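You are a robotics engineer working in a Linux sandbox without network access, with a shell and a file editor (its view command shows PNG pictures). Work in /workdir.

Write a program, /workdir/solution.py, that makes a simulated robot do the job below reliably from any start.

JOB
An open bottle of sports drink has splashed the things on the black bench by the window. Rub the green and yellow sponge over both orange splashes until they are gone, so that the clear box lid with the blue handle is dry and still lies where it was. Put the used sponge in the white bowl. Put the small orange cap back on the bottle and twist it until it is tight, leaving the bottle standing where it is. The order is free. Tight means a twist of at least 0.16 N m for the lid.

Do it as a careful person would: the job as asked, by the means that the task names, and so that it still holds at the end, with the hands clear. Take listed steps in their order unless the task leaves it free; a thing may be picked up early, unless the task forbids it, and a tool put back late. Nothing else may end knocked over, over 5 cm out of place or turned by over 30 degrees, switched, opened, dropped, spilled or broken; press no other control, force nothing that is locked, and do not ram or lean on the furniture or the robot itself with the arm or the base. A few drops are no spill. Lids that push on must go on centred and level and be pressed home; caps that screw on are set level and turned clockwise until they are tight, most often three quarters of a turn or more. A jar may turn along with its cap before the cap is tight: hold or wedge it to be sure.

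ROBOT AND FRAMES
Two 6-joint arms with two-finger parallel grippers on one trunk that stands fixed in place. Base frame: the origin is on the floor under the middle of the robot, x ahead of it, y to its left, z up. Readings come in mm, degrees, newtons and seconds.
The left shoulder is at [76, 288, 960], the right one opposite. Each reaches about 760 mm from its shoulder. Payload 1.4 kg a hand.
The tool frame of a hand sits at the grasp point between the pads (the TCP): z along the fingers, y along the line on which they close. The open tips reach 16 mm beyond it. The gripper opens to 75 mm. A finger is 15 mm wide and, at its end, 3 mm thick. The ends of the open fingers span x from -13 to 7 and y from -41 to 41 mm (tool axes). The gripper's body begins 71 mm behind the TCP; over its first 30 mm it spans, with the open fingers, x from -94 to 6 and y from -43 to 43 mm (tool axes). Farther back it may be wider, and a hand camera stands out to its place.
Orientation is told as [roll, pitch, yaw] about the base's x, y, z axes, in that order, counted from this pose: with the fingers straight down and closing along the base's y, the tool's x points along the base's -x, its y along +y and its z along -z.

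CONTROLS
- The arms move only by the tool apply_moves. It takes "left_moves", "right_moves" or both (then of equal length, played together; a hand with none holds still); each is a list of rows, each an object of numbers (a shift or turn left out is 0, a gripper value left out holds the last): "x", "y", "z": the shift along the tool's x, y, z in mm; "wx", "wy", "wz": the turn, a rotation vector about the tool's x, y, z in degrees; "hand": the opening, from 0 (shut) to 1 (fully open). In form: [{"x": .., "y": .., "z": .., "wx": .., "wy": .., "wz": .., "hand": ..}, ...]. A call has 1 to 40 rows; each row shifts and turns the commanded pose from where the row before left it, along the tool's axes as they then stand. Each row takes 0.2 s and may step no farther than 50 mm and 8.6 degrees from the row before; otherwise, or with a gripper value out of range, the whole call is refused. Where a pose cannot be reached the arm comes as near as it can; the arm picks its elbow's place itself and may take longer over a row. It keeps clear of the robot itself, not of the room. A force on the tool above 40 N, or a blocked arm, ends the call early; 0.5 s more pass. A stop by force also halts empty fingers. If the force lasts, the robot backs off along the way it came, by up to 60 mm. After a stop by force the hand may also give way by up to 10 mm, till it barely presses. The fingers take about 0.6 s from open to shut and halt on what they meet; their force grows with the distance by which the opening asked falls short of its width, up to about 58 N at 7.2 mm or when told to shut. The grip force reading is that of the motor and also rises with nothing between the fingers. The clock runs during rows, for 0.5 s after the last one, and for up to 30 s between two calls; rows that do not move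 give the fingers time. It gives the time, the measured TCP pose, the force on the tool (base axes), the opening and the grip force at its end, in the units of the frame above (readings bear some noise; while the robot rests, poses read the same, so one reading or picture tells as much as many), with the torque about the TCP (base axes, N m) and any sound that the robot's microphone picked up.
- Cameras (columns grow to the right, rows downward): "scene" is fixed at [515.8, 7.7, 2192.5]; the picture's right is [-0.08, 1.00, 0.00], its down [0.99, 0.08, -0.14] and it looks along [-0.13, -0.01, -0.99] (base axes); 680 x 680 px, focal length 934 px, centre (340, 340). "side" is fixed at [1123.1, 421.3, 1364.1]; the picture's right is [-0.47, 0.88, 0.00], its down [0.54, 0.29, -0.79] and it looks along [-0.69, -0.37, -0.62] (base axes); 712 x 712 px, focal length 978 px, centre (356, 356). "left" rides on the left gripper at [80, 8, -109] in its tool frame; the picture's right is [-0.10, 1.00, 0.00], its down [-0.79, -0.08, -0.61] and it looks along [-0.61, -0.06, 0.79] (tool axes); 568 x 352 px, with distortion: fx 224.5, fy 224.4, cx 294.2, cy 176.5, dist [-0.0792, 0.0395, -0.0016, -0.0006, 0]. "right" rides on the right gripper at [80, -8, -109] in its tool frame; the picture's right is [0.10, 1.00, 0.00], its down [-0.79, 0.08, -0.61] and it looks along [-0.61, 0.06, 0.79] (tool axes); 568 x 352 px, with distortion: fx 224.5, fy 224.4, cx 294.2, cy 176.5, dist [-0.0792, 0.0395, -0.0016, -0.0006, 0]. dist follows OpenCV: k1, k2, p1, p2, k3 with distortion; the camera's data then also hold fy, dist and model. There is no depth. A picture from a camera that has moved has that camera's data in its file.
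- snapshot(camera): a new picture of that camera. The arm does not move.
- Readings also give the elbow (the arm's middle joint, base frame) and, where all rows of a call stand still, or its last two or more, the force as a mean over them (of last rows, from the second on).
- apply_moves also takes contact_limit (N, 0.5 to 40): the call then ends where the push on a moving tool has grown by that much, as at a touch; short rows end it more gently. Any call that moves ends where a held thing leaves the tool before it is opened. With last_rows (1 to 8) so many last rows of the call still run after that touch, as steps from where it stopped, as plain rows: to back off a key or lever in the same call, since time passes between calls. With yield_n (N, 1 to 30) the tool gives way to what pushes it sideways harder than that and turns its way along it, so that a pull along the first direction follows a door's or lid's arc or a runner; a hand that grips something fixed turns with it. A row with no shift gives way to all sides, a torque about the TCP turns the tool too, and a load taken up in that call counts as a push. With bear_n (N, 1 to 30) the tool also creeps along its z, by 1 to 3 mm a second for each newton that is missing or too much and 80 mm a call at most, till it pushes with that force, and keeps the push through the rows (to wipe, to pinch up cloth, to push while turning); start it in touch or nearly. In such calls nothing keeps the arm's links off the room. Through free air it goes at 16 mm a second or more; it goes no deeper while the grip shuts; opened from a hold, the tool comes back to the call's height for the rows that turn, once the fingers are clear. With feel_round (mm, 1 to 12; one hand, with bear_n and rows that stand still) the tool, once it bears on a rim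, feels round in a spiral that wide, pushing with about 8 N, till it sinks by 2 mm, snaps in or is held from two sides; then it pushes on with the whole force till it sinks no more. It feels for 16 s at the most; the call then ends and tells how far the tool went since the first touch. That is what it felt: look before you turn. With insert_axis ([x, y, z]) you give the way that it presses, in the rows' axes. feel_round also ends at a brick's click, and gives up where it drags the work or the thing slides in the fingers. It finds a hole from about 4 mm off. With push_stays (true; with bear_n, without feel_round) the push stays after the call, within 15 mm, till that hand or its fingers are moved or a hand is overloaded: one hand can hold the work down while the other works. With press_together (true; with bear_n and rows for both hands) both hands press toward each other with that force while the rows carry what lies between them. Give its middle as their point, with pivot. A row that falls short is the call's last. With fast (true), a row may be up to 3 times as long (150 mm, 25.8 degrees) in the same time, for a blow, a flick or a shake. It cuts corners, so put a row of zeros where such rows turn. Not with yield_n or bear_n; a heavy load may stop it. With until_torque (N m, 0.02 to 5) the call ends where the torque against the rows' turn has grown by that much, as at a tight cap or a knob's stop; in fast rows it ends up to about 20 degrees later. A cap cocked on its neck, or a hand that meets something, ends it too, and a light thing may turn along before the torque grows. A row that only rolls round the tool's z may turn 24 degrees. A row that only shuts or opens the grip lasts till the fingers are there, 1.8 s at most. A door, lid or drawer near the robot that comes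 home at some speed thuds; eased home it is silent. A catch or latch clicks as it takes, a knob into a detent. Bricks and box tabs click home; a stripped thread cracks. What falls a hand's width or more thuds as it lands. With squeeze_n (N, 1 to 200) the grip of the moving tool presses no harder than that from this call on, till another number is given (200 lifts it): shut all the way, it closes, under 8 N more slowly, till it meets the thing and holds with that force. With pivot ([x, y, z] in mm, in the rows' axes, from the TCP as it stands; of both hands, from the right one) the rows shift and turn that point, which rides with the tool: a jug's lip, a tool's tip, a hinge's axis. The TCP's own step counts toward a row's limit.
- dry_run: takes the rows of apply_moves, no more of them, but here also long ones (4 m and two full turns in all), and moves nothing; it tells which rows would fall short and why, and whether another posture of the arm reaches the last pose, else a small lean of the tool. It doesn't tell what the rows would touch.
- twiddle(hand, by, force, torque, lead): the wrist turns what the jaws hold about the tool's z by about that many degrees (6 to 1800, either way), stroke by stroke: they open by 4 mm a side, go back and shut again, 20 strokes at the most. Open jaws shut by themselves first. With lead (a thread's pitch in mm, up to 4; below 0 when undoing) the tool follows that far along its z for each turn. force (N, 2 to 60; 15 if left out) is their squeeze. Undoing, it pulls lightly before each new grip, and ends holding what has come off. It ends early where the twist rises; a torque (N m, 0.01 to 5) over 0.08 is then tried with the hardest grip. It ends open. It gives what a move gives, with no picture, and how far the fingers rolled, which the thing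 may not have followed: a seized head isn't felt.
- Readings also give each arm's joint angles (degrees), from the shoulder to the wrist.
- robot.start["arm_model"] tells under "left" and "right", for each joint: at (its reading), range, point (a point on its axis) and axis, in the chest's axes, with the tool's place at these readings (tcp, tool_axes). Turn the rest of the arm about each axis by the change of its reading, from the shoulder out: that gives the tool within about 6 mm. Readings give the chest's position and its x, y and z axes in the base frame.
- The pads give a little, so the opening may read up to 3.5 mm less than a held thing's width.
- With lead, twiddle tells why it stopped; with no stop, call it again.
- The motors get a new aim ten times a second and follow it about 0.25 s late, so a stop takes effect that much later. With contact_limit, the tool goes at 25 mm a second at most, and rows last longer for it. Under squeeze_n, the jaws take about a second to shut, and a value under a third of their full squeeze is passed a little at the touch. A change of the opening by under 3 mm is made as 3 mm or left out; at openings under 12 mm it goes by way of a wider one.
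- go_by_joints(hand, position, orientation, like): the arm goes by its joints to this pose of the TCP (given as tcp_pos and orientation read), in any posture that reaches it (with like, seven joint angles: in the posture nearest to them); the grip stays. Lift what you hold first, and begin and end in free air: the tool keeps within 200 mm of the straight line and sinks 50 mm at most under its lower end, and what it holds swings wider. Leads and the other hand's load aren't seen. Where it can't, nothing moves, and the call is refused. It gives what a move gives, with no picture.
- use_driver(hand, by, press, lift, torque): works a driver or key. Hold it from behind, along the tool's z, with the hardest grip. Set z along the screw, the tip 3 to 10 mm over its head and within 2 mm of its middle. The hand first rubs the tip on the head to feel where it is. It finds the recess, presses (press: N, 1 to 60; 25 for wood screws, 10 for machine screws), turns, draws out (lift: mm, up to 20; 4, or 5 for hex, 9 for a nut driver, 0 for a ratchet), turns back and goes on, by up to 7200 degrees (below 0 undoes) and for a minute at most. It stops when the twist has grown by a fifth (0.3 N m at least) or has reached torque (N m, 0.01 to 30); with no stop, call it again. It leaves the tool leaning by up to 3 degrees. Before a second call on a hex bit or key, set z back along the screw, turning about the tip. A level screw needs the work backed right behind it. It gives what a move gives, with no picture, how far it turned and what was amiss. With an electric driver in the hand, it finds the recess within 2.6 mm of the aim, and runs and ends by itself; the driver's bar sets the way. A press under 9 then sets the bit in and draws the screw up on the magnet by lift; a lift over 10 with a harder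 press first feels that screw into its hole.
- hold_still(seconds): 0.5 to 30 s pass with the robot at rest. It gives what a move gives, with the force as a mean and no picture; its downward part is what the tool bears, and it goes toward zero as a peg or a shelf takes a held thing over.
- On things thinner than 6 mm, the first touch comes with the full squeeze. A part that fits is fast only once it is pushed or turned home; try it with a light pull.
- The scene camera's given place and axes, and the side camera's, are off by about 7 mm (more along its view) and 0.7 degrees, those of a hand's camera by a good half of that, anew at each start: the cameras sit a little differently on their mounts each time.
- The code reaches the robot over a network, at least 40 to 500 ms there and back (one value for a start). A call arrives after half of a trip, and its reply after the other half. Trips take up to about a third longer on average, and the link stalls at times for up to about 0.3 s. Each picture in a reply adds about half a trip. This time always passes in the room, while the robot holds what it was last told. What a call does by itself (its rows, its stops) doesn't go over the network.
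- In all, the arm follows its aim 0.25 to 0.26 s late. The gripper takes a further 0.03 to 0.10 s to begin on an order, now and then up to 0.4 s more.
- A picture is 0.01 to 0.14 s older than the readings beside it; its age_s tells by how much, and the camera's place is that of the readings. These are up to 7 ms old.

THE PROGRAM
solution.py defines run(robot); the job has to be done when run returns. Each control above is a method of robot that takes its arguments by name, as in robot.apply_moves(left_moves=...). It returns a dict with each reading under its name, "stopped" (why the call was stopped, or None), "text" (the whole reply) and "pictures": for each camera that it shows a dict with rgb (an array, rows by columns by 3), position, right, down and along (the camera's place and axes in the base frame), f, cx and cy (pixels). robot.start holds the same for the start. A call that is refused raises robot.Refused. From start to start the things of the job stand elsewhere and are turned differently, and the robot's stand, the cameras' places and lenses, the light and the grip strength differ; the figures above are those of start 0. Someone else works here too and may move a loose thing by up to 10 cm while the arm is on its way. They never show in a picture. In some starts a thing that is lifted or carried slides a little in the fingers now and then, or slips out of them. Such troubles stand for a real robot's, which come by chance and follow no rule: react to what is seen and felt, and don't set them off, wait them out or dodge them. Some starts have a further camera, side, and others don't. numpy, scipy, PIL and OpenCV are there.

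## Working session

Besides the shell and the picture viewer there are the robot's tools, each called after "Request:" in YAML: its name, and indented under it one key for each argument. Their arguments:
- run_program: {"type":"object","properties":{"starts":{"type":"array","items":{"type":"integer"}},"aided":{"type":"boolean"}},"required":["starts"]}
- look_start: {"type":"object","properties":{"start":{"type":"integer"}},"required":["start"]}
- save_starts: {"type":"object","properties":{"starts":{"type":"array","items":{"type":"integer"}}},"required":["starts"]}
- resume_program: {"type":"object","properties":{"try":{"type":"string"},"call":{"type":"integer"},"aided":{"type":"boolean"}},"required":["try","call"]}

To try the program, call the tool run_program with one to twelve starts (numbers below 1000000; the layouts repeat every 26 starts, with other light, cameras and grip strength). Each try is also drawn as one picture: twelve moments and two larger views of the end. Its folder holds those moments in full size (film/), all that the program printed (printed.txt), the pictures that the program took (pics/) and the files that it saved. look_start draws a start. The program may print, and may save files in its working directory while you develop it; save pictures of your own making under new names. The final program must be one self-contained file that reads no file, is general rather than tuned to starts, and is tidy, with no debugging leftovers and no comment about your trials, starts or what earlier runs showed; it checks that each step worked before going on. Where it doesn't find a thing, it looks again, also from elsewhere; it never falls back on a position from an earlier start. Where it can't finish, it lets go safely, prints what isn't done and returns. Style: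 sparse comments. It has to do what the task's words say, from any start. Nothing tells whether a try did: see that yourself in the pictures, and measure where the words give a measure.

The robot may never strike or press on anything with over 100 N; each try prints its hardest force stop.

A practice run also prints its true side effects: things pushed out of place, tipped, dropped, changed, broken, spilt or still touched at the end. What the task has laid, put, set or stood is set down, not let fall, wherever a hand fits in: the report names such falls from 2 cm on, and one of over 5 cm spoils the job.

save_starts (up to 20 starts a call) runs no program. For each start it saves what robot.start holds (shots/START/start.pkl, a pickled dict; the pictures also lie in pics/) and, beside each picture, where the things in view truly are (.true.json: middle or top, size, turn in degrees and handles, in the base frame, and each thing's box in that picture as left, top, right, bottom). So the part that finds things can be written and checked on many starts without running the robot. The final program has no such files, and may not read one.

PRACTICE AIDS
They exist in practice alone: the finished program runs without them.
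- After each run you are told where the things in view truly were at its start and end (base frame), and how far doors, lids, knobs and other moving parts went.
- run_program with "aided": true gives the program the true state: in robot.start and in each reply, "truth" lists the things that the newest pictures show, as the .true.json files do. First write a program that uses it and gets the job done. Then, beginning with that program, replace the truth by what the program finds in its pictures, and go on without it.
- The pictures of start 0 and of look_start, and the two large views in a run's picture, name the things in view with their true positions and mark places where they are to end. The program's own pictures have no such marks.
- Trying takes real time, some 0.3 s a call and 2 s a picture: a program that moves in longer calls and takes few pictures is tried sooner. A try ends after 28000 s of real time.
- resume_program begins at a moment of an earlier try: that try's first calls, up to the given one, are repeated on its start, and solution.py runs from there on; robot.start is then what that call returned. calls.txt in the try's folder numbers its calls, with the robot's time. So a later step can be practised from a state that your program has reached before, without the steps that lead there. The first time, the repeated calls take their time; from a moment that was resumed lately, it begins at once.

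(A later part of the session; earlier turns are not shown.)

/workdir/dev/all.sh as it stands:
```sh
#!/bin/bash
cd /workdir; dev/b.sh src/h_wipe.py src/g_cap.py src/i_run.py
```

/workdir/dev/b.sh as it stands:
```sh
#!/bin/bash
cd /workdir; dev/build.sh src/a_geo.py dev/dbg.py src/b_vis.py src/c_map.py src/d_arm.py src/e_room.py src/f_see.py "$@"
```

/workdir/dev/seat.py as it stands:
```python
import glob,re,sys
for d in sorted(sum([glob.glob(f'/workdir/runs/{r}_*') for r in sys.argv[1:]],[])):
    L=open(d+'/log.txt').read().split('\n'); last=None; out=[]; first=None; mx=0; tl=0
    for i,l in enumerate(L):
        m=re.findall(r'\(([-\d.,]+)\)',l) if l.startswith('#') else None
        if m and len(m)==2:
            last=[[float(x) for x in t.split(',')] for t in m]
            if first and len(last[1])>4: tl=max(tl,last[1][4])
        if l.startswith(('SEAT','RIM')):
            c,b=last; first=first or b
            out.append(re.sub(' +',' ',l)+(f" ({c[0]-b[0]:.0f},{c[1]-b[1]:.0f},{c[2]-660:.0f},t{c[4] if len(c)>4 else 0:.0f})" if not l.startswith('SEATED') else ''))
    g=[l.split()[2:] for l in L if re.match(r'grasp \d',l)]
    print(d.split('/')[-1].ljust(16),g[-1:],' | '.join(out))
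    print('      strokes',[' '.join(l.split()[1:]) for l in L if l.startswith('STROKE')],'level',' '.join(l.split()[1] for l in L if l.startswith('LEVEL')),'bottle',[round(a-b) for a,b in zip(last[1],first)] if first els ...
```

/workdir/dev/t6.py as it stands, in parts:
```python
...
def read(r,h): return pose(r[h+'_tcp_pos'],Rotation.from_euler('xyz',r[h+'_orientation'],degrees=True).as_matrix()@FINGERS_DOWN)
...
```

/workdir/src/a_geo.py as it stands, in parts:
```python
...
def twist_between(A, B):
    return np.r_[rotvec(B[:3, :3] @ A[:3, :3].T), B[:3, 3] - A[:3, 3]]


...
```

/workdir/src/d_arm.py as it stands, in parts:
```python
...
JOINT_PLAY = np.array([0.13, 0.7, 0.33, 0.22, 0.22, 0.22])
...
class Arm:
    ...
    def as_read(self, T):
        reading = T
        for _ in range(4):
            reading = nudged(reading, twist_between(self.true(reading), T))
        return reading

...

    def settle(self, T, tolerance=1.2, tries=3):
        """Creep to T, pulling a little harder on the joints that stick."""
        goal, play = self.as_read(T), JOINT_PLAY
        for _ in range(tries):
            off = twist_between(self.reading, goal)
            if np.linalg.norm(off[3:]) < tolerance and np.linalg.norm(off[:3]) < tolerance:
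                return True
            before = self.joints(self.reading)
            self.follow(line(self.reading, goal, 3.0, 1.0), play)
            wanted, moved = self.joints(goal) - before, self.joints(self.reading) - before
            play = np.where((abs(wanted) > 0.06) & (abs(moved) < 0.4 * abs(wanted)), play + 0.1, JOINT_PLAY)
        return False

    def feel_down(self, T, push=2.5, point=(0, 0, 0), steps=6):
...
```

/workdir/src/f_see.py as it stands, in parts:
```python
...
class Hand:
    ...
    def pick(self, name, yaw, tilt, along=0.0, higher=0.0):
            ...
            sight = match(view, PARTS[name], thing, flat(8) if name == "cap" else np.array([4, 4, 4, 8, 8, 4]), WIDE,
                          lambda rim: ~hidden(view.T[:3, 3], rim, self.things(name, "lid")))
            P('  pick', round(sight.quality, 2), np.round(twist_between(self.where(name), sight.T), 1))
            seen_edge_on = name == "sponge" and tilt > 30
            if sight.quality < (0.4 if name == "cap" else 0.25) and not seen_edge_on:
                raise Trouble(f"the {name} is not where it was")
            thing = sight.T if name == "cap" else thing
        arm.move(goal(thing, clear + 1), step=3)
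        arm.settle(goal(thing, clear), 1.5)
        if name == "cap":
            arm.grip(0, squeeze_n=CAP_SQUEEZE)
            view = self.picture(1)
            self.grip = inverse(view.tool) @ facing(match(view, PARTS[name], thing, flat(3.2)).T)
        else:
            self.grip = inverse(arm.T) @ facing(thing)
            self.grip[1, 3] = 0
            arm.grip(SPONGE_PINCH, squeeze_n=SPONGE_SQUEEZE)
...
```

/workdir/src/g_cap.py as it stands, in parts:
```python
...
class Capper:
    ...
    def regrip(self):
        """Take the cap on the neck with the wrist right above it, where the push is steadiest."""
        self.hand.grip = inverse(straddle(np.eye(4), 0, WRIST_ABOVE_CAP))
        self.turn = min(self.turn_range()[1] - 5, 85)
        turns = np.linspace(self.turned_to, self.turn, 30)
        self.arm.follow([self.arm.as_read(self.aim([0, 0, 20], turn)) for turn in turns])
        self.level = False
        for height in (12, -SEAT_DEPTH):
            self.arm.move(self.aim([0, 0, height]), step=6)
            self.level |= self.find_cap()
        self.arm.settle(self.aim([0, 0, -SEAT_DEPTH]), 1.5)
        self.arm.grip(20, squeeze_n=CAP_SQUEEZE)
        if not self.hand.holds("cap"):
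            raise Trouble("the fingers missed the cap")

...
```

```bash
cd /workdir; python - <<'E'
s=open('src/d_arm.py').read()
a='''    def settle(self, T, tolerance=1.2, tries=3):
        """Creep to T, pulling a little harder on the joints that stick."""
        goal, play = self.as_read(T), JOINT_PLAY
        for _ in range(tries):
            off = twist_between(self.reading, goal)
            if np.linalg.norm(off[3:]) < tolerance and np.linalg.norm(off[:3]) < tolerance:
                return True
'''
b='''    def settle(self, T):
        """Creep to T, pulling a little harder on the joints that stick."""
        goal, play = self.as_read(T), JOINT_PLAY
        for _ in range(3):
            off = twist_between(self.reading, goal)
            if max(np.linalg.norm(off[:3]), np.linalg.norm(off[3:])) < 1.5:
                return
'''
assert a in s
s=s.replace(a,b).replace("JOINT_PLAY)\n        return False\n","JOINT_PLAY)\n")
open('src/d_arm.py','w').write(s)
E
sed -i 's/arm.settle(goal(thing, clear), 1.5)/arm.settle(goal(thing, clear))/' src/f_see.py; sed -i 's/self.aim(\[0, 0, -SEAT_DEPTH\]), 1.5)/self.aim([0, 0, -SEAT_DEPTH]))/' src/g_cap.py; grep -n "settle(" src/*; sed -n 118,150p src/d_arm.py; dev/all.sh; grep -h "^TROUBLE" runs/0[34]*/log.txt | sort | uniq -c | sort -rn | head -30
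```

```text
src/d_arm.py:128:    def settle(self, T):
src/f_see.py:185:        arm.settle(goal(thing, clear))
src/g_cap.py:230:        self.arm.settle(self.aim([0, 0, -SEAT_DEPTH]))
            self.move(T)

    def descend(self, poses):
        """Pass through the poses without turning back, aiming off by as much as the one before was missed."""
        lead = np.zeros(3)
        for T in poses:
            self.move(shifted(T, lead), step=5)
            lead += 0.7 * (T - self.T)[:3, 3] * [1, 1, 0]
            P('   descend', np.round((inverse(T) @ self.T)[:3, 3], 1))

    def settle(self, T):
        """Creep to T, pulling a little harder on the joints that stick."""
        goal, play = self.as_read(T), JOINT_PLAY
        for _ in range(3):
            off = twist_between(self.reading, goal)
            if max(np.linalg.norm(off[:3]), np.linalg.norm(off[3:])) < 1.5:
                return
            before = self.joints(self.reading)
            self.follow(line(self.reading, goal, 3.0, 1.0), play)
            wanted, moved = self.joints(goal) - before, self.joints(self.reading) - before
            play = np.where((abs(wanted) > 0.06) & (abs(moved) < 0.4 * abs(wanted)), play + 0.1, JOINT_PLAY)

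    def feel_down(self, T, push=2.5, point=(0, 0, 0), steps=6):
        """Sink along the plumb line through T till the tool rests on something."""
        for step in range(steps):
            before = self.T[2, 3]
            self.follow([self.as_read(shifted(T, (before - 1 - T[2, 3]) * UP))] * 3, force=-push * UP, point=point)
            P('   feel', np.round(self.T[:3, 3] - T[:3, 3], 1))
            if step and before - self.T[2, 3] < 0.5:
                return
        raise Trouble("the hand met nothing where it should have")

    def grip(self, opening, **options):
1585 solution.py
     19 TROUBLE no room for the hand at the sponge
      9 TROUBLE the sponge is not where it was
      9 TROUBLE the sponge is not in the fingers
      7 TROUBLE Trouble('things are not where they were')
      7 TROUBLE Trouble('the sponge is not to be seen')
      6 TROUBLE right hand out of reach, approached as far as the arm can
      6 TROUBLE no room for the hand at the cap
      5 TROUBLE things are not where they were
      5 TROUBLE the lid is not where it was
      3 TROUBLE the sponge is not in the bowl
      2 TROUBLE the cap is not in the fingers
      2 TROUBLE the cap has turned in the fingers
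      2 TROUBLE stopped in row 2 (right hand): the arm was blocked; the commanded pose is now the measured one
      2 TROUBLE stopped in row 1 (left hand): the held thing left the tool; the commanded pose is now the measured one
      1 TROUBLE the hand is not where it was sent
      1 TROUBLE the cap is not on the bottle
      1 TROUBLE stopped in row 3 (left hand): the force on the tool passed its limit at 40 N (the readings are from after the stop); the commanded pose is now the measured one
      1 TROUBLE stopped in row 2 (left hand): the held thing left the tool; the commanded pose is now the measured one
      1 TROUBLE Trouble('the sponge is not where it was')
      1 TROUBLE Trouble('the cap is not on the bottle')
      1 TROUBLE Trouble('the cap has turned in the fingers')
```

Request:
run_program:
  starts: [1329,2126,306,2083,304,686305,2141,3152,2218,2163,3378,2300]
  aided: true

```text
start 1329: the program ran to its end; ended at 564 s after 327 calls; force stops 0; side effects: none; picture: runs/048_start1329/film.png
truly, at the start (base frame, mm): sponge middle [448.0, 71.0, 456.0]; plastic bowl middle [451.0, -83.0, 463.0], turned 1.0 degrees; orange sports drink bottle middle [503.0, -317.0, 546.0], turned -159.0 degrees; bench box right latch middle [347.0, 650.0, 559.0], turned to 148.0 degrees (shut 0.0, open 150.0); lid middle [580.0, -200.0, 447.0], turned 90.0 degrees; storage box middle [520.0, 650.0, 520.0], turned 180.0 degrees
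truly, at the end (base frame, mm): sponge middle [451.0, -79.0, 464.0]; plastic bowl middle [450.0, -82.0, 463.0], turned 1.0 degrees; orange sports drink bottle middle [520.0, -295.0, 546.0], turned 115.0 degrees; lid middle [520.0, -295.0, 650.0], turned 128.0 degrees; bench box right latch middle [347.0, 650.0, 559.0], turned to 148.0 degrees (shut 0.0, open 150.0); bench box carry handle middle [533.0, 330.0, 458.0], turned to -0.0 degrees (shut 0.0, open 92.0); box lid middle [520.0, 330.0, 447.0], turned 90.0 degrees
truly, parts that move: bench box right latch turns from 0 (shut) to 150 (open) degrees: 148 at the start, 148 to 148 on the way, 148 at the end; bench box carry handle turns from 0 (shut) to 92 (open) degrees: -0 at the start, -0 to -0 on the way, -0 at the end; bench box left latch turns from 0 (shut) to 150 (open) degrees: 148 at the start, 148 to 148 on the way, 148 at the end
The lid is dry.
The sponge is in the bowl.
The cap is on, turned by 361 degrees and twisted with 0.23 N m.

start 2126: the program ran to its end; ended at 480 s after 270 calls; force stops 0; side effects: none; picture: runs/048_start2126/film.png
truly, at the start (base frame, mm): sponge middle [488.0, 95.0, 456.0]; plastic bowl middle [519.0, -69.0, 463.0], turned -177.0 degrees; orange sports drink bottle middle [493.0, -288.0, 546.0], turned -12.0 degrees; bench box right latch middle [346.0, 650.0, 559.0], turned to 148.0 degrees (shut 0.0, open 150.0); storage box middle [520.0, 650.0, 520.0], turned -180.0 degrees
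truly, at the end (base frame, mm): sponge middle [520.0, -68.0, 463.0]; plastic bowl middle [519.0, -69.0, 463.0], turned -177.0 degrees; orange sports drink bottle middle [494.0, -283.0, 546.0], turned -28.0 degrees; lid middle [494.0, -283.0, 650.0], turned -133.0 degrees; bench box right latch middle [346.0, 650.0, 559.0], turned to 148.0 degrees (shut 0.0, open 150.0); bench box carry handle middle [533.0, 330.0, 458.0], turned to -0.0 degrees (shut 0.0, open 92.0); box lid middle [520.0, 330.0, 447.0], turned 90.0 degrees
truly, parts that move: bench box right latch turns from 0 (shut) to 150 (open) degrees: 148 at the start, 148 to 148 on the way, 148 at the end; bench box carry handle turns from 0 (shut) to 92 (open) degrees: -0 at the start, -0 to -0 on the way, -0 at the end; bench box left latch turns from 0 (shut) to 150 (open) degrees: 148 at the start, 148 to 148 on the way, 148 at the end
The lid is dry.
The sponge is in the bowl.
The cap is on, turned by 284 degrees and twisted with 0.23 N m.

start 306: the program ran to its end; ended at 497 s after 277 calls; force stops 0; side effects: none; picture: runs/048_start306/film.png
truly, at the start (base frame, mm): sponge middle [488.0, 95.0, 456.0]; plastic bowl middle [519.0, -69.0, 463.0], turned -177.0 degrees; orange sports drink bottle middle [493.0, -288.0, 546.0], turned -12.0 degrees
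truly, at the end (base frame, mm): sponge middle [521.0, -71.0, 463.0]; plastic bowl middle [521.0, -70.0, 463.0], turned -177.0 degrees; orange sports drink bottle middle [505.0, -273.0, 546.0], turned -64.0 degrees; lid middle [505.0, -273.0, 650.0], turned -153.0 degrees; bench box carry handle middle [533.0, 330.0, 458.0], turned to -0.0 degrees (shut 0.0, open 92.0); box lid middle [520.0, 330.0, 447.0], turned 90.0 degrees
truly, parts that move: bench box carry handle turns from 0 (shut) to 92 (open) degrees: -0 at the start, -0 to -0 on the way, -0 at the end; bench box left latch turns from 0 (shut) to 150 (open) degrees: 148 at the start, 148 to 148 on the way, 148 at the end; bench box right latch turns from 0 (shut) to 150 (open) degrees: 148 at the start, 148 to 148 on the way, 148 at the end
The lid is dry.
The sponge is in the bowl.
The cap is on, turned by 320 degrees and twisted with 0.22 N m.

start 2083: the program ran to its end; ended at 454 s after 276 calls; force stops 0; side effects: none; picture: runs/048_start2083/film.png
truly, at the start (base frame, mm): sponge middle [448.0, 71.0, 456.0]; plastic bowl middle [451.0, -83.0, 463.0], turned 1.0 degrees; orange sports drink bottle middle [503.0, -317.0, 546.0], turned -159.0 degrees; lid middle [580.0, -200.0, 447.0], turned 90.0 degrees
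truly, at the end (base frame, mm): sponge middle [455.0, -89.0, 464.0]; plastic bowl middle [453.0, -85.0, 463.0], turned 1.0 degrees; orange sports drink bottle middle [510.0, -305.0, 546.0], turned 166.0 degrees; lid middle [510.0, -305.0, 650.0], turned 169.0 degrees; bench box carry handle middle [533.0, 330.0, 458.0], turned to -0.0 degrees (shut 0.0, open 92.0); box lid middle [520.0, 330.0, 447.0], turned 90.0 degrees
truly, parts that move: bench box carry handle turns from 0 (shut) to 92 (open) degrees: -0 at the start, -0 to -0 on the way, -0 at the end; bench box right latch turns from 0 (shut) to 150 (open) degrees: 148 at the start, 148 to 148 on the way, 148 at the end; bench box left latch turns from 0 (shut) to 150 (open) degrees: 148 at the start, 148 to 148 on the way, 148 at the end
The lid is dry.
The sponge is in the bowl.
Interrupted: the hand is not where it was sent.
The cap is on, turned by 290 degrees and twisted with 0.22 N m.

start 304: the program ran to its end; ended at 354 s after 242 calls; force stops 0; side effects: none; picture: runs/048_start304/film.png
truly, at the start (base frame, mm): sponge middle [392.0, 75.0, 456.0]; plastic bowl middle [537.0, -63.0, 463.0], turned 87.0 degrees; orange sports drink bottle middle [450.0, -250.0, 546.0], turned 146.0 degrees
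truly, at the end (base frame, mm): sponge middle [550.0, -62.0, 466.0]; plastic bowl middle [539.0, -65.0, 463.0], turned 87.0 degrees; orange sports drink bottle middle [447.0, -249.0, 546.0], turned 142.0 degrees; lid middle [447.0, -249.0, 650.0], turned -48.0 degrees; bench box carry handle middle [483.0, 330.0, 458.0], turned to -0.0 degrees (shut 0.0, open 92.0); box lid middle [470.0, 330.0, 447.0], turned 90.0 degrees
truly, parts that move: bench box carry handle turns from 0 (shut) to 92 (open) degrees: -0 at the start, -0 to -0 on the way, -0 at the end; bench box left latch turns from 0 (shut) to 150 (open) degrees: 148 at the start, 148 to 148 on the way, 148 at the end; bench box right latch turns from 0 (shut) to 150 (open) degrees: 148 at the start, 148 to 148 on the way, 148 at the end
The lid is dry.
The sponge is in the bowl.
The cap is on, turned by 270 degrees and twisted with 0.30 N m.

start 686305: the program ran to its end; ended at 355 s after 237 calls; force stops 0; side effects: none; picture: runs/048_start686305/film.png
truly, at the start (base frame, mm): sponge middle [439.0, 28.0, 456.0]; plastic bowl middle [452.0, -124.0, 463.0], turned 172.0 degrees; orange sports drink bottle middle [406.0, -277.0, 546.0], turned -30.0 degrees; lid middle [480.0, -250.0, 447.0], turned 90.0 degrees; bench box carry handle middle [433.0, 280.0, 458.0], turned to -0.0 degrees (shut 0.0, open 92.0); box lid middle [420.0, 280.0, 447.0], turned 90.0 degrees
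truly, at the end (base frame, mm): sponge middle [453.0, -122.0, 463.0]; plastic bowl middle [452.0, -124.0, 463.0], turned 173.0 degrees; orange sports drink bottle middle [400.0, -276.0, 546.0], turned -36.0 degrees; lid middle [400.0, -276.0, 650.0], turned -62.0 degrees; bench box carry handle middle [433.0, 280.0, 458.0], turned to -0.0 degrees (shut 0.0, open 92.0); box lid middle [420.0, 280.0, 447.0], turned 90.0 degrees; storage box middle [420.0, 600.0, 520.0], turned 180.0 degrees
truly, parts that move: bench box carry handle turns from 0 (shut) to 92 (open) degrees: -0 at the start, -0 to -0 on the way, -0 at the end; bench box left latch turns from 0 (shut) to 150 (open) degrees: 148 at the start, 148 to 148 on the way, 148 at the end; bench box right latch turns from 0 (shut) to 150 (open) degrees: 148 at the start, 148 to 148 on the way, 148 at the end
The lid is dry.
The sponge is in the bowl.
The cap is on, turned by 273 degrees and twisted with 0.23 N m.

start 2141: the program ran to its end; ended at 702 s after 400 calls; force stops 0; side effects: none; picture: runs/048_start2141/film.png
truly, at the start (base frame, mm): sponge middle [439.0, 28.0, 456.0]; plastic bowl middle [452.0, -124.0, 463.0], turned 172.0 degrees; orange sports drink bottle middle [406.0, -277.0, 546.0], turned -30.0 degrees; lid middle [480.0, -250.0, 447.0], turned 90.0 degrees
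truly, at the end (base frame, mm): sponge middle [461.0, -131.0, 464.0]; plastic bowl middle [458.0, -131.0, 463.0], turned 174.0 degrees; orange sports drink bottle middle [403.0, -276.0, 546.0], turned -34.0 degrees; lid middle [403.0, -276.0, 650.0], turned -54.0 degrees; bench box right latch middle [247.0, 600.0, 559.0], turned to 148.0 degrees (shut 0.0, open 150.0); bench box carry handle middle [433.0, 280.0, 458.0], turned to -0.0 degrees (shut 0.0, open 92.0); box lid middle [420.0, 280.0, 447.0], turned 90.0 degrees; storage box middle [420.0, 600.0, 520.0], turned 180.0 degrees
truly, parts that move: bench box carry handle turns from 0 (shut) to 92 (open) degrees: -0 at the start, -0 to -0 on the way, -0 at the end; bench box right latch turns from 0 (shut) to 150 (open) degrees: 148 at the start, 148 to 148 on the way, 148 at the end; bench box left latch turns from 0 (shut) to 150 (open) degrees: 148 at the start, 148 to 148 on the way, 148 at the end
Not done: the lid is not dry.
The sponge is in the bowl.
The cap is on, turned by 274 degrees and twisted with 0.25 N m.

start 3152: the program ran to its end; ended at 455 s after 278 calls; force stops 1, the hardest at 40 N; side effects: none; picture: runs/048_start3152/film.png
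truly, at the start (base frame, mm): sponge middle [553.0, 101.0, 456.0]; plastic bowl middle [513.0, -65.0, 463.0], turned -170.0 degrees; orange sports drink bottle middle [375.0, -280.0, 546.0], turned 39.0 degrees; bench box right latch middle [297.0, 650.0, 559.0], turned to 148.0 degrees (shut 0.0, open 150.0); storage box middle [470.0, 650.0, 520.0], turned -180.0 degrees; bench box carry handle middle [483.0, 330.0, 458.0], turned to -0.0 degrees (shut 0.0, open 92.0); lid middle [530.0, -200.0, 447.0], turned 90.0 degrees; box lid middle [470.0, 330.0, 447.0], turned 90.0 degrees; bench box left latch middle [643.0, 650.0, 559.0], turned to 148.0 degrees (shut 0.0, open 150.0)
truly, at the end (base frame, mm): sponge middle [514.0, -67.0, 463.0]; plastic bowl middle [514.0, -66.0, 463.0], turned -170.0 degrees; orange sports drink bottle middle [373.0, -279.0, 546.0], turned 31.0 degrees; lid middle [373.0, -279.0, 650.0], turned -145.0 degrees; bench box carry handle middle [483.0, 330.0, 458.0], turned to -0.0 degrees (shut 0.0, open 92.0); box lid middle [470.0, 330.0, 447.0], turned 90.0 degrees; bench box right latch middle [297.0, 650.0, 559.0], turned to 148.0 degrees (shut 0.0, open 150.0)
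truly, parts that move: bench box right latch turns from 0 (shut) to 150 (open) degrees: 148 at the start, 148 to 148 on the way, 148 at the end; bench box carry handle turns from 0 (shut) to 92 (open) degrees: -0 at the start, -0 to -0 on the way, -0 at the end; bench box left latch turns from 0 (shut) to 150 (open) degrees: 148 at the start, 148 to 148 on the way, 148 at the end
Interrupted: stopped in row 3 (left hand): the force on the tool passed its limit at 40 N (the readings are from after the stop); the commanded pose is now the measured one.
The lid is dry.
The sponge is in the bowl.
The cap is on, turned by 282 degrees and twisted with 0.33 N m.

start 2218: the program ran to its end; ended at 364 s after 239 calls; force stops 0; side effects: none; picture: runs/048_start2218/film.png
truly, at the start (base frame, mm): sponge middle [473.0, 145.0, 456.0]; plastic bowl middle [476.0, -17.0, 463.0], turned -86.0 degrees; orange sports drink bottle middle [386.0, -278.0, 546.0], turned 110.0 degrees
truly, at the end (base frame, mm): sponge middle [478.0, -16.0, 464.0]; plastic bowl middle [476.0, -17.0, 463.0], turned -86.0 degrees; orange sports drink bottle middle [383.0, -278.0, 546.0], turned 108.0 degrees; lid middle [383.0, -278.0, 650.0], turned -180.0 degrees; bench box carry handle middle [433.0, 380.0, 458.0], turned to -0.0 degrees (shut 0.0, open 92.0); box lid middle [420.0, 380.0, 447.0], turned 90.0 degrees
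truly, parts that move: bench box carry handle turns from 0 (shut) to 92 (open) degrees: -0 at the start, -0 to -0 on the way, -0 at the end; bench box left latch turns from 0 (shut) to 150 (open) degrees: 148 at the start, 148 to 148 on the way, 148 at the end
The lid is dry.
The sponge is in the bowl.
The cap is on, turned by 270 degrees and twisted with 0.21 N m.

start 2163: the program ran to its end; ended at 407 s after 281 calls; force stops 0; side effects: none; picture: runs/048_start2163/film.png
truly, at the start (base frame, mm): sponge middle [491.0, 133.0, 456.0]; plastic bowl middle [489.0, -27.0, 463.0], turned -87.0 degrees; orange sports drink bottle middle [407.0, -173.0, 546.0], turned -3.0 degrees; lid middle [530.0, -150.0, 447.0], turned 90.0 degrees
truly, at the end (base frame, mm): sponge middle [490.0, -27.0, 463.0]; plastic bowl middle [489.0, -27.0, 463.0], turned -87.0 degrees; orange sports drink bottle middle [410.0, -150.0, 546.0], turned -68.0 degrees; lid middle [410.0, -150.0, 650.0], turned -163.0 degrees; bench box carry handle middle [483.0, 380.0, 458.0], turned to -0.0 degrees (shut 0.0, open 92.0); box lid middle [470.0, 380.0, 447.0], turned 90.0 degrees
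truly, parts that move: bench box carry handle turns from 0 (shut) to 92 (open) degrees: -0 at the start, -0 to -0 on the way, -0 at the end; bench box left latch turns from 0 (shut) to 150 (open) degrees: 148 at the start, 148 to 148 on the way, 148 at the end
The lid is dry.
The sponge is in the bowl.
The cap is on, turned by 337 degrees and twisted with 0.22 N m.

start 3378: the program ran to its end; ended at 338 s after 239 calls; force stops 0; side effects: none; picture: runs/048_start3378/film.png
truly, at the start (base frame, mm): sponge middle [474.0, 90.0, 456.0]; plastic bowl middle [420.0, -60.0, 463.0], turned 90.0 degrees; orange sports drink bottle middle [384.0, -312.0, 546.0], turned 50.0 degrees
truly, at the end (base frame, mm): sponge middle [421.0, -59.0, 463.0]; plastic bowl middle [420.0, -60.0, 463.0], turned 90.0 degrees; orange sports drink bottle middle [382.0, -308.0, 546.0], turned 39.0 degrees; lid middle [382.0, -308.0, 650.0], turned -83.0 degrees; bench box carry handle middle [433.0, 330.0, 458.0], turned to -0.0 degrees (shut 0.0, open 92.0); box lid middle [420.0, 330.0, 447.0], turned 90.0 degrees
truly, parts that move: bench box carry handle turns from 0 (shut) to 92 (open) degrees: -0 at the start, -0 to -0 on the way, -0 at the end; bench box left latch turns from 0 (shut) to 150 (open) degrees: 148 at the start, 148 to 148 on the way, 148 at the end; bench box right latch turns from 0 (shut) to 150 (open) degrees: 148 at the start, 148 to 148 on the way, 148 at the end
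The lid is dry.
The sponge is in the bowl.
The cap is on, turned by 278 degrees and twisted with 0.25 N m.

start 2300: the program ran to its end; ended at 346 s after 242 calls; force stops 0; side effects: none; picture: runs/048_start2300/film.png
truly, at the start (base frame, mm): sponge middle [470.0, 50.0, 456.0]; plastic bowl middle [477.0, -106.0, 463.0], turned -84.0 degrees; orange sports drink bottle middle [379.0, -306.0, 546.0], turned -130.0 degrees; bench box right latch middle [297.0, 600.0, 559.0], turned to 148.0 degrees (shut 0.0, open 150.0); storage box middle [470.0, 600.0, 520.0], turned -180.0 degrees; lid middle [530.0, -250.0, 447.0], turned 90.0 degrees; bench box left latch middle [643.0, 600.0, 559.0], turned to 148.0 degrees (shut 0.0, open 150.0)
truly, at the end (base frame, mm): sponge middle [486.0, -105.0, 465.0]; plastic bowl middle [478.0, -107.0, 463.0], turned -84.0 degrees; orange sports drink bottle middle [376.0, -305.0, 546.0], turned -132.0 degrees; lid middle [376.0, -305.0, 650.0], turned -77.0 degrees; bench box right latch middle [297.0, 600.0, 559.0], turned to 148.0 degrees (shut 0.0, open 150.0); bench box carry handle middle [483.0, 280.0, 458.0], turned to -0.0 degrees (shut 0.0, open 92.0); box lid middle [470.0, 280.0, 447.0], turned 90.0 degrees
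truly, parts that move: bench box right latch turns from 0 (shut) to 150 (open) degrees: 148 at the start, 148 to 148 on the way, 148 at the end; bench box left latch turns from 0 (shut) to 150 (open) degrees: 148 at the start, 148 to 148 on the way, 148 at the end; bench box carry handle turns from 0 (shut) to 92 (open) degrees: -0 at the start, -0 to -0 on the way, -0 at the end
The lid is dry.
The sponge is in the bowl.
The cap is on, turned by 270 degrees and twisted with 0.26 N m.
```

```bash
cd /workdir; python dev/t39.py 048 | cut -c1-250; python dev/seat.py 048 | cut -c1-220; for r in 1329 306 2163 2083; do echo $r; grep TORQUES runs/048_start$r/log.txt | cut -c9-200; done
```

```text
048_start1329    r459 rel 15 bottle  5 drift [1. 1.] pivot - hand [-2.6  2.3] F [-1.2 -0.3 27.3] 0.02 0.2 [0.35, 0.36, 0.34]
048_start1329    r460 rel  3 bottle 10 drift [0. 0.] pivot [0. 0.] hand [-1.9  0.9] F [-1.6 -0.6 27.6] 0.18 0.2 [0.46, 0.4]
048_start2083    r451 rel 12 bottle  1 drift [-1. -0.] pivot - hand [-1.9 -0.4] F [-2.  -0.3 27.8] 0.1 0.16 [0.34, 0.42]
048_start2126    r433 rel 14 bottle  5 drift [ 2. -0.] pivot - hand [-1.1  1.4] F [-0.4 -0.2 28.8] 0.02 0.09 [0.26, 0.31, 0.32]
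048_start2141    r344 rel 11 bottle  2 drift [0. 1.] pivot - hand [-1.9  0. ] F [-0.6 -0.6 28.9] -0.06 0.04 [0.24, 0.34]
048_start2163    r381 rel 12 bottle  1 drift [0. 0.] pivot - hand [-1.5 -1.1] F [-0.7 -0.  31.2] 0.04 0.13 [0.35, 0.34]
048_start2218    r324 rel 12 bottle  1 drift [0. 0.] pivot - hand [-2.6  0.5] F [-0.8 -0.1 29.6] 0.04 0.1 [0.32, 0.3]
048_start2300    r316 rel 13 bottle -0 drift [0. 0.] pivot - hand [-2.4 -0.2] F [-0.7 -0.1 31.1] 0.04 0.05 [0.31, 0.31]
048_start304     r390 rel 13 bottle -0 drift [0. 0.] pivot - hand [-0.7 -0.8] F [-0.9  0.2 30. ] 0.04 0.07 [0.35, 0.39]
048_start306     r444 rel  8 bottle  6 drift [2. 1.] pivot [  8. -20.] hand [-1.9  2.4] F [-2.2 -0.6 29.8] 0.06 0.08 [0.29, 0.31]
048_start3152    r314 rel  7 bottle  5 drift [-0. -1.] pivot - hand [0.2 0.1] F [-0.  -0.9 29. ] 0.12 0.1 [0.37, 0.49]
048_start3378    r321 rel  4 bottle  9 drift [1. 3.] pivot [19. -6.] hand [-0.3  3.2] F [-1.5  0.1 31. ] 0.02 0.13 [0.31, 0.45]
048_start686305  r341 rel  9 bottle  4 drift [0. 1.] pivot - hand [-1.7  0. ] F [-0.9  0.2 29.4] -0.08 0.04 [0.26, 0.28]
048_start1329    [['50', '15']] RIM [ 6.9 -1. -0.2] (7,-1,-1,t0) | SEAT 0 [-0.9 0.3 0.4] (-3,-2,0,t0) | RIM [ 7.7 -2. -0.1] (7,-3,-1,t0) | SEAT 1 [-6.9 -0.6 -6.1] (-1,0,-7,t1) | SEATED [ 0.1 -0.2 -6.5]
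      strokes ['165 0.0', '328 0.0', '348 0.16', '361 0.23'] level 1.0 0.9 1.0 0.96 1.0 0.98 1.0 bottle [17, 22, 0, 275, 0] maxtilt 2.0 []
048_start2083    [['60', '15']] RIM [ 7.2 -2.2 0.3] (8,-2,0,t1) | SEAT 0 [-6.2 -0.5 -4.3] (-2,0,-7,t1) | SEATED [ 0. -0.2 -6.5]
      strokes ['276 0.0', '290 0.22'] level 1.0 0.92 1.0 0.94 1.0 bottle [7, 12, 0, 325, 0] maxtilt 13.0 ["TROUBLE Trouble('the hand is not where it was sent')"]
048_start2126    [['30', '15']] RIM [ 4.8 0.1 -2.4] (5,0,0,t1) | SEAT 0 [-5.4 0.1 -6. ] (-1,1,-7,t1) | SEATED [-0. -0.3 -6.5]
      strokes ['167 0.0', '265 0.0', '284 0.22'] level 0.92 0.88 0.96 0.96 1.0 bottle [1, 5, 0, -16, 0] maxtilt 2.0 []
048_start2141    [['-40', '0']] RIM [ 7.4 -0.6 -4.1] (8,-3,0,t1) | SEAT 0 [-3.5 -0.1 -5.9] (0,0,-7,t1) | SEATED [-0.5 0. -6.5]
      strokes ['166 0.0', '261 0.0', '274 0.25'] level 0.92 0.83 1.0 0.9 1.0 bottle [-3, 1, 0, -4, 0] maxtilt 2.0 []
048_start2163    [['30', '20']] RIM [ 7.8 -0.4 -1.4] (8,2,-1,t1) | SEAT 0 [-3.2 -0.4 -5.9] (0,0,-7,t0) | SEATED [ 0.1 -0.3 -6.5]
      strokes ['160 0.0', '324 0.0', '337 0.22'] level 0.96 0.85 1.0 0.94 0.98 bottle [3, 23, 0, -65, 0] maxtilt 2.0 []
048_start2218    [['90', '20']] RIM [ 4.3 -0.7 -0.7] (4,0,-1,t2) | SEAT 0 [-1.2 -1.3 -5.6] (1,0,-7,t0) | SEATED [-0.1 0. -6.5]
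      strokes ['167 0.0', '257 0.0', '270 0.21'] level 1.0 0.94 1.0 0.98 1.0 bottle [-3, 0, 0, -2, 0] maxtilt 1.0 []
048_start2300    [['-20', '15']] RIM [ 8.1 -1.7 -0.8] (8,-2,0,t1) | SEAT 0 [-3.2 0.3 -6.1] (-1,0,-7,t0) | SEATED [-0.4 0.2 -6.5]
      strokes ['167 0.0', '258 0.0', '270 0.26'] level 0.98 0.9 1.0 1.0 1.0 bottle [-3, 1, 0, -2, 0] maxtilt 1.0 []
048_start304     [['-40', '20']] RIM [ 7.3 -0.3 -1. ] (8,-1,-1,t0) | SEAT 0 [-3.2 -1.2 -5.7] (0,0,-7,t0) | SEATED [-0.3 0.2 -6.5]
      strokes ['166 0.0', '257 0.0', '270 0.3'] level 0.94 0.77 1.0 0.9 1.0 bottle [-3, 1, 0, -4, 0] maxtilt 1.0 []
048_start306     [['30', '15']] RIM [ 6.5 1. -2. ] (6,0,-1,t0) | SEAT 0 [-4. -0.9 -6.5] (0,0,-7,t0) | SEATED [-0.2 -0.2 -6.5]
      strokes ['161 0.0', '307 0.0', '320 0.22'] level 0.98 0.85 1.0 0.9 1.0 bottle [12, 15, -1, -51, 0] maxtilt 2.0 []
048_start3152    [['50', '20']] RIM [ 5.8 1.1 -1.5] (6,-1,0,t2) | SEAT 0 [ 3.1 -0.7 0.3] (2,1,0,t2) | RIM [ 8.6 1.3 -0.4] (9,2,0,t2) | SEAT 1 [-5.8 -0.9 -5.6] (-3,0,-7,t2) | SEATED [-0.8 0.1 -6.5]
      strokes ['160 0.0', '270 0.0', '282 0.33'] level 1.0 0.88 1.0 1.0 1.0 bottle [-2, 1, 0, -8, 0] maxtilt 2.0 ["TROUBLE Trouble('stopped in row 3 (left hand): the force on the tool passed its limit at 40 N (the readin
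048_start3378    [['-20', '15']] RIM [6.2 0.4 0.5] (6,0,-1,t1) | SEAT 0 [-3.2 0.2 -5.5] (1,0,-7,t1) | SEATED [-0. 0.1 -6.5]
      strokes ['161 0.0', '265 0.0', '278 0.25'] level 0.94 0.9 1.0 1.0 1.0 bottle [-2, 4, 0, -11, 0] maxtilt 2.0 []
048_start686305  [['-30', '0']] RIM [ 4.3 0.1 -6.2] (5,-3,-1,t1) | SEAT 0 [-2.4 0.4 -6.1] (-1,0,-7,t0) | SEATED [-0.3 0.4 -6.5]
      strokes ['167 0.0', '260 0.0', '273 0.23'] level 0.92 0.83 1.0 0.96 1.0 bottle [-6, 1, -1, -6, 0] maxtilt 1.0 []
1329
0.06 0.14 [0.2, 0.16, 0.16, 0.15, 0.16, 0.17, 0.15, 0.14, 0.11, 0.14, 0.08, 0.12, 0.09, 0.04, 0.02, 0.09, 0.07, -0.02, -0.02, 0.0, -0.03, 0.01]
0.1 0.17 [0.21, 0.2, 0.19, 0.18, 0.2, 0.12, 0.17, 0.12, 0.15, 0.15, 0.15, 0.17, 0.23, 0.14, 0.18, 0.13, 0.18, 0.12, 0.12, 0.06, 0.08, 0.1, 0.06]
0.02 0.2 [0.35, 0.36, 0.34]
0.18 0.2 [0.46, 0.4]
306
-0.02 0.06 [0.03, 0.06, 0.07, 0.07, 0.1, 0.09, 0.03, 0.12, 0.11, 0.14, 0.08, 0.05, 0.13, 0.08, 0.13, 0.08, 0.1, 0.09, 0.12, 0.07, 0.09]
0.0 0.07 [0.07, 0.05, 0.07, 0.11, 0.12, 0.06, 0.12, 0.08, 0.11, 0.17, 0.11, 0.12, 0.18, 0.23, 0.16, 0.16, 0.15, 0.21, 0.31, 0.22]
0.06 0.08 [0.29, 0.31]
2163
0.06 0.14 [0.12, 0.05, 0.12, 0.09, 0.11, 0.05, 0.09, 0.09, 0.1, 0.08, 0.07, 0.07, 0.04, 0.08, 0.08, 0.03, 0.04, 0.02, 0.02, -0.02, -0.02]
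0.06 0.1 [0.14, 0.17, 0.11, 0.11, 0.1, 0.07, 0.12, 0.11, 0.09, 0.05, 0.08, 0.14, 0.19, 0.19, 0.1, 0.15, 0.15, 0.17, 0.11, 0.11, 0.09, 0.15, 0.08]
0.04 0.13 [0.35, 0.34]
2083
0.11 0.18 [0.18, 0.15, 0.16, 0.17, 0.15, 0.18, 0.14, 0.13, 0.13, 0.13, 0.15, 0.05, 0.08, 0.05, 0.07, 0.07, 0.07, 0.11, 0.12, 0.09, 0.08, 0.06]
0.1 0.16 [0.34, 0.42]
```

```bash
cd /workdir; grep "WET\|tone\|stroke\|lid fits\|grasp\|PASS\|grip" runs/048_start2141/log.txt | grep -v "^#" | cut -c1-200; echo; grep -B25 -A12 "^TROUBLE" runs/048_start3152/log.txt | grep -v "pred\|cand" | cut -c1-240
```

```text
   lid fits [np.float64(0.87), 0.75]
   tone left [0.29 0.4  0.41 0.42] 0.54 93.0
   tone scene [0.39 0.42 0.42 0.42] 0.27 89.0
WET 997 0 [-100. -110.]
grasp left [ 7. 45.  0.  0.] 14 14
  grip [-0.3  0.   0.5] 53.0
   lid fits [0.2, np.float64(0.73)]
   tone left [0.22 0.3  0.31 0.32] 0.48 109.0
   tone scene [0.39 0.42 0.42 0.42] 0.27 89.0
WET 1273 0 [-100. -112.]
  stroke -100.0 55.0 -5.1 [-51.1  -2.3  -2.1]
  stroke -112.0 55.0 -4.2 [-51.8  -2.3  -1.7]
  stroke -100.0 55.0 -5.5 [-49.9  -3.7  -2.4]
  stroke -112.0 55.0 -4.9 [-50.4  -3.1  -2.2]
   lid fits [0.12, np.float64(0.71)]
   tone left [0.03 0.16 0.2  0.21] 0.42 104.0
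   tone scene [0.01 0.01 0.02 0.02] 0.27 88.0
WET 5 0 [125.]
  stroke 125.0 55.0 -8.1 [-49.7  -2.8  -5.3]
  stroke 125.0 55.0 -7.5 [-51.4  -2.4  -5. ]
   lid fits [np.float64(0.27), np.float64(0.76)]
   tone left [0.04 0.14 0.18 0.19] 0.44 108.0
   tone scene [0.01 0.01 0.07 0.09] 0.28 87.0
WET 23 0 [125.]
PASS left [378.90489892  31.10894328] -10.136583522305244
grasp left [348.  45.   0.   0.] 19 19
  grip [-0.4  0.   0.6] 50.5
   lid fits [0.17, np.float64(0.75)]
   tone left [0.03 0.12 0.16 0.17] 0.45 111.0
   tone scene [0.01 0.01 0.05 0.09] 0.28 87.0
WET 27 0 [125.]
  stroke 125.0 55.0 -7.4 [-51.7  -2.4  -4.1]
  stroke 125.0 55.0 -7.1 [-51.1  -2.6  -4.5]
   lid fits [np.float64(0.22), np.float64(0.82)]
   tone left [0.03 0.07 0.11 0.12] 0.33 105.0
   tone scene [0.01 0.01 0.09 0.09] 0.27 87.0
WET 13 0 [125.]
PASS left [377.67379267  32.35997668] -10.114122283778002
grasp left [350.  45.   0.   0.] 19 19
  grip [-2.1  0.  -0.2] 54.1
   lid fits [0.2, np.float64(0.79)]
   tone left [0.03 0.11 0.16 0.18] 0.43 108.0
   tone scene [0.01 0.01 0.06 0.08] 0.28 87.0
WET 57 0 [125.]
  stroke 125.0 55.0 -8.7 [-50.8  -2.8  -6.4]
  stroke 125.0 55.0 -8.6 [-50.   -2.7  -6.3]
   lid fits [np.float64(0.15), np.float64(0.78)]
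   tone left [0.04 0.09 0.12 0.13] 0.33 101.0
   tone scene [0.01 0.02 0.08 0.09] 0.27 87.0
WET 66 0 [125.]
grasp 28.688087778742474 -40 0
  grip [-1.9 -0.2 -1.2] 30.4

#24  l 5  t44 [538.2 101.1 517] [0.6 -45.5 8.2] F [-6.2 1.8 6.7] M [0.01 0.03 -0.03] op 75.0 0.0  (553,101,456) (513,-65,463,-170,0) 
#25 snap left
#26  l 6  t46 [537.7 98.7 503.6] [0.3 -45.5 8.3] F [-3.1 2.8 3.6] M [0.02 -0.05 0] op 75.0 0.0  (553,101,456) (513,-65,463,-170,0) 
   descend [-0.4  0.2 -0.5]
#27  l 6  t48 [538.5 98.4 493.9] [0.3 -45.7 8.2] F [-1.2 0.4 0.6] M [-0.04 -0.05 -0.02] op 75.0 0.1  (553,101,456) (513,-65,463,-170,0) 
   descend [-1.1 -0.2 -0.1]
#28  l 10  t51 [538 99.1 461.5] [0.4 -45.6 8.2] F [-3 1 3.6] M [-0.02 -0.05 0.02] op 75.0 0.0  (553,101,456) (513,-65,463,-170,0) 
   descend [-1.6  0.4 -1.4]
#29  l 3  t52 [531 101.3 455.5] [1.1 -44.5 7.4] F [-1.6 1.9 5.1] M [0.07 0.04 0.02] op 75.0 0.1  (553,101,456) (513,-65,463,-170,0) 
   feel [-6.8  2.5 -3.6]
#30  l 3  t54 [534.7 98.9 456.9] [1 -45 7.4] F [2.4 -1.7 -4.4] M [0.02 0.03 -0.06] op 75.0 0.0 STOP stopped in row 3 (left hand): the force on the tool passed its limit at 40 N (the readings are from after the stop); the commanded pose is n
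#31 go_by_joints l 0 {'hand': 'left', 'position': [534.7, 98.9, 456.9], 'orientation': [1.0, -45.0, 7.4], 'like': [28.9, 107.2, 0.0, 56.4, -21.9, 115.7, 27.7]} t54 [534.3 99.3 456.6] [1.1 -44.9 7.4] F [0.5 0.3 -0.2] M [-0.03 0 0.01] op 75.0
TROUBLE Trouble('stopped in row 3 (left hand): the force on the tool passed its limit at 40 N (the readings are from after the stop); the commanded pose is now the measured one')
#32 hold_still r 0 {'seconds': 0.5} t56 [329.7 -329.5 850.2] [0 0.1 -0.2] F [0.9 -0.8 -0.5] M [0.01 0 -0.04] op 75.0 0.1  (553,101,456) (513,-65,463,-170,0) ['stops so far: 1, the hardest at 40 N']
#33 go_by_joints l 0 {'hand': 'left', 'position': [534.3, 99.3, 456.6], 'orientation': [1.1, -44.9, 7.4], 'like': [28.9, 107.3, 0.0, 56.3, -21.8, 115.7, 27.7]} t57 [534.3 99.3 456.6] [1.1 -44.9 7.4] F [0.9 -0.5 -0.6] M [-0.02 0.01 0] op 75.
#34  l 1  t58 [534.3 99.3 456.6] [1.1 -44.9 7.4] F [0.3 -0.7 -0.5] M [0.03 -0.02 -0.02] op 75.0 0.0  (553,101,456) (513,-65,463,-170,0) ['stops so far: 1, the hardest at 40 N']
#35  l 8  t60 [530.5 101.4 492.5] [1.6 -44.4 7] F [2.4 -0.6 -5] M [0 0.06 -0.03] op 75.0 0.1  (552,102,456) (513,-65,463,-170,0) ['stops so far: 1, the hardest at 40 N']
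#36 snap left
```

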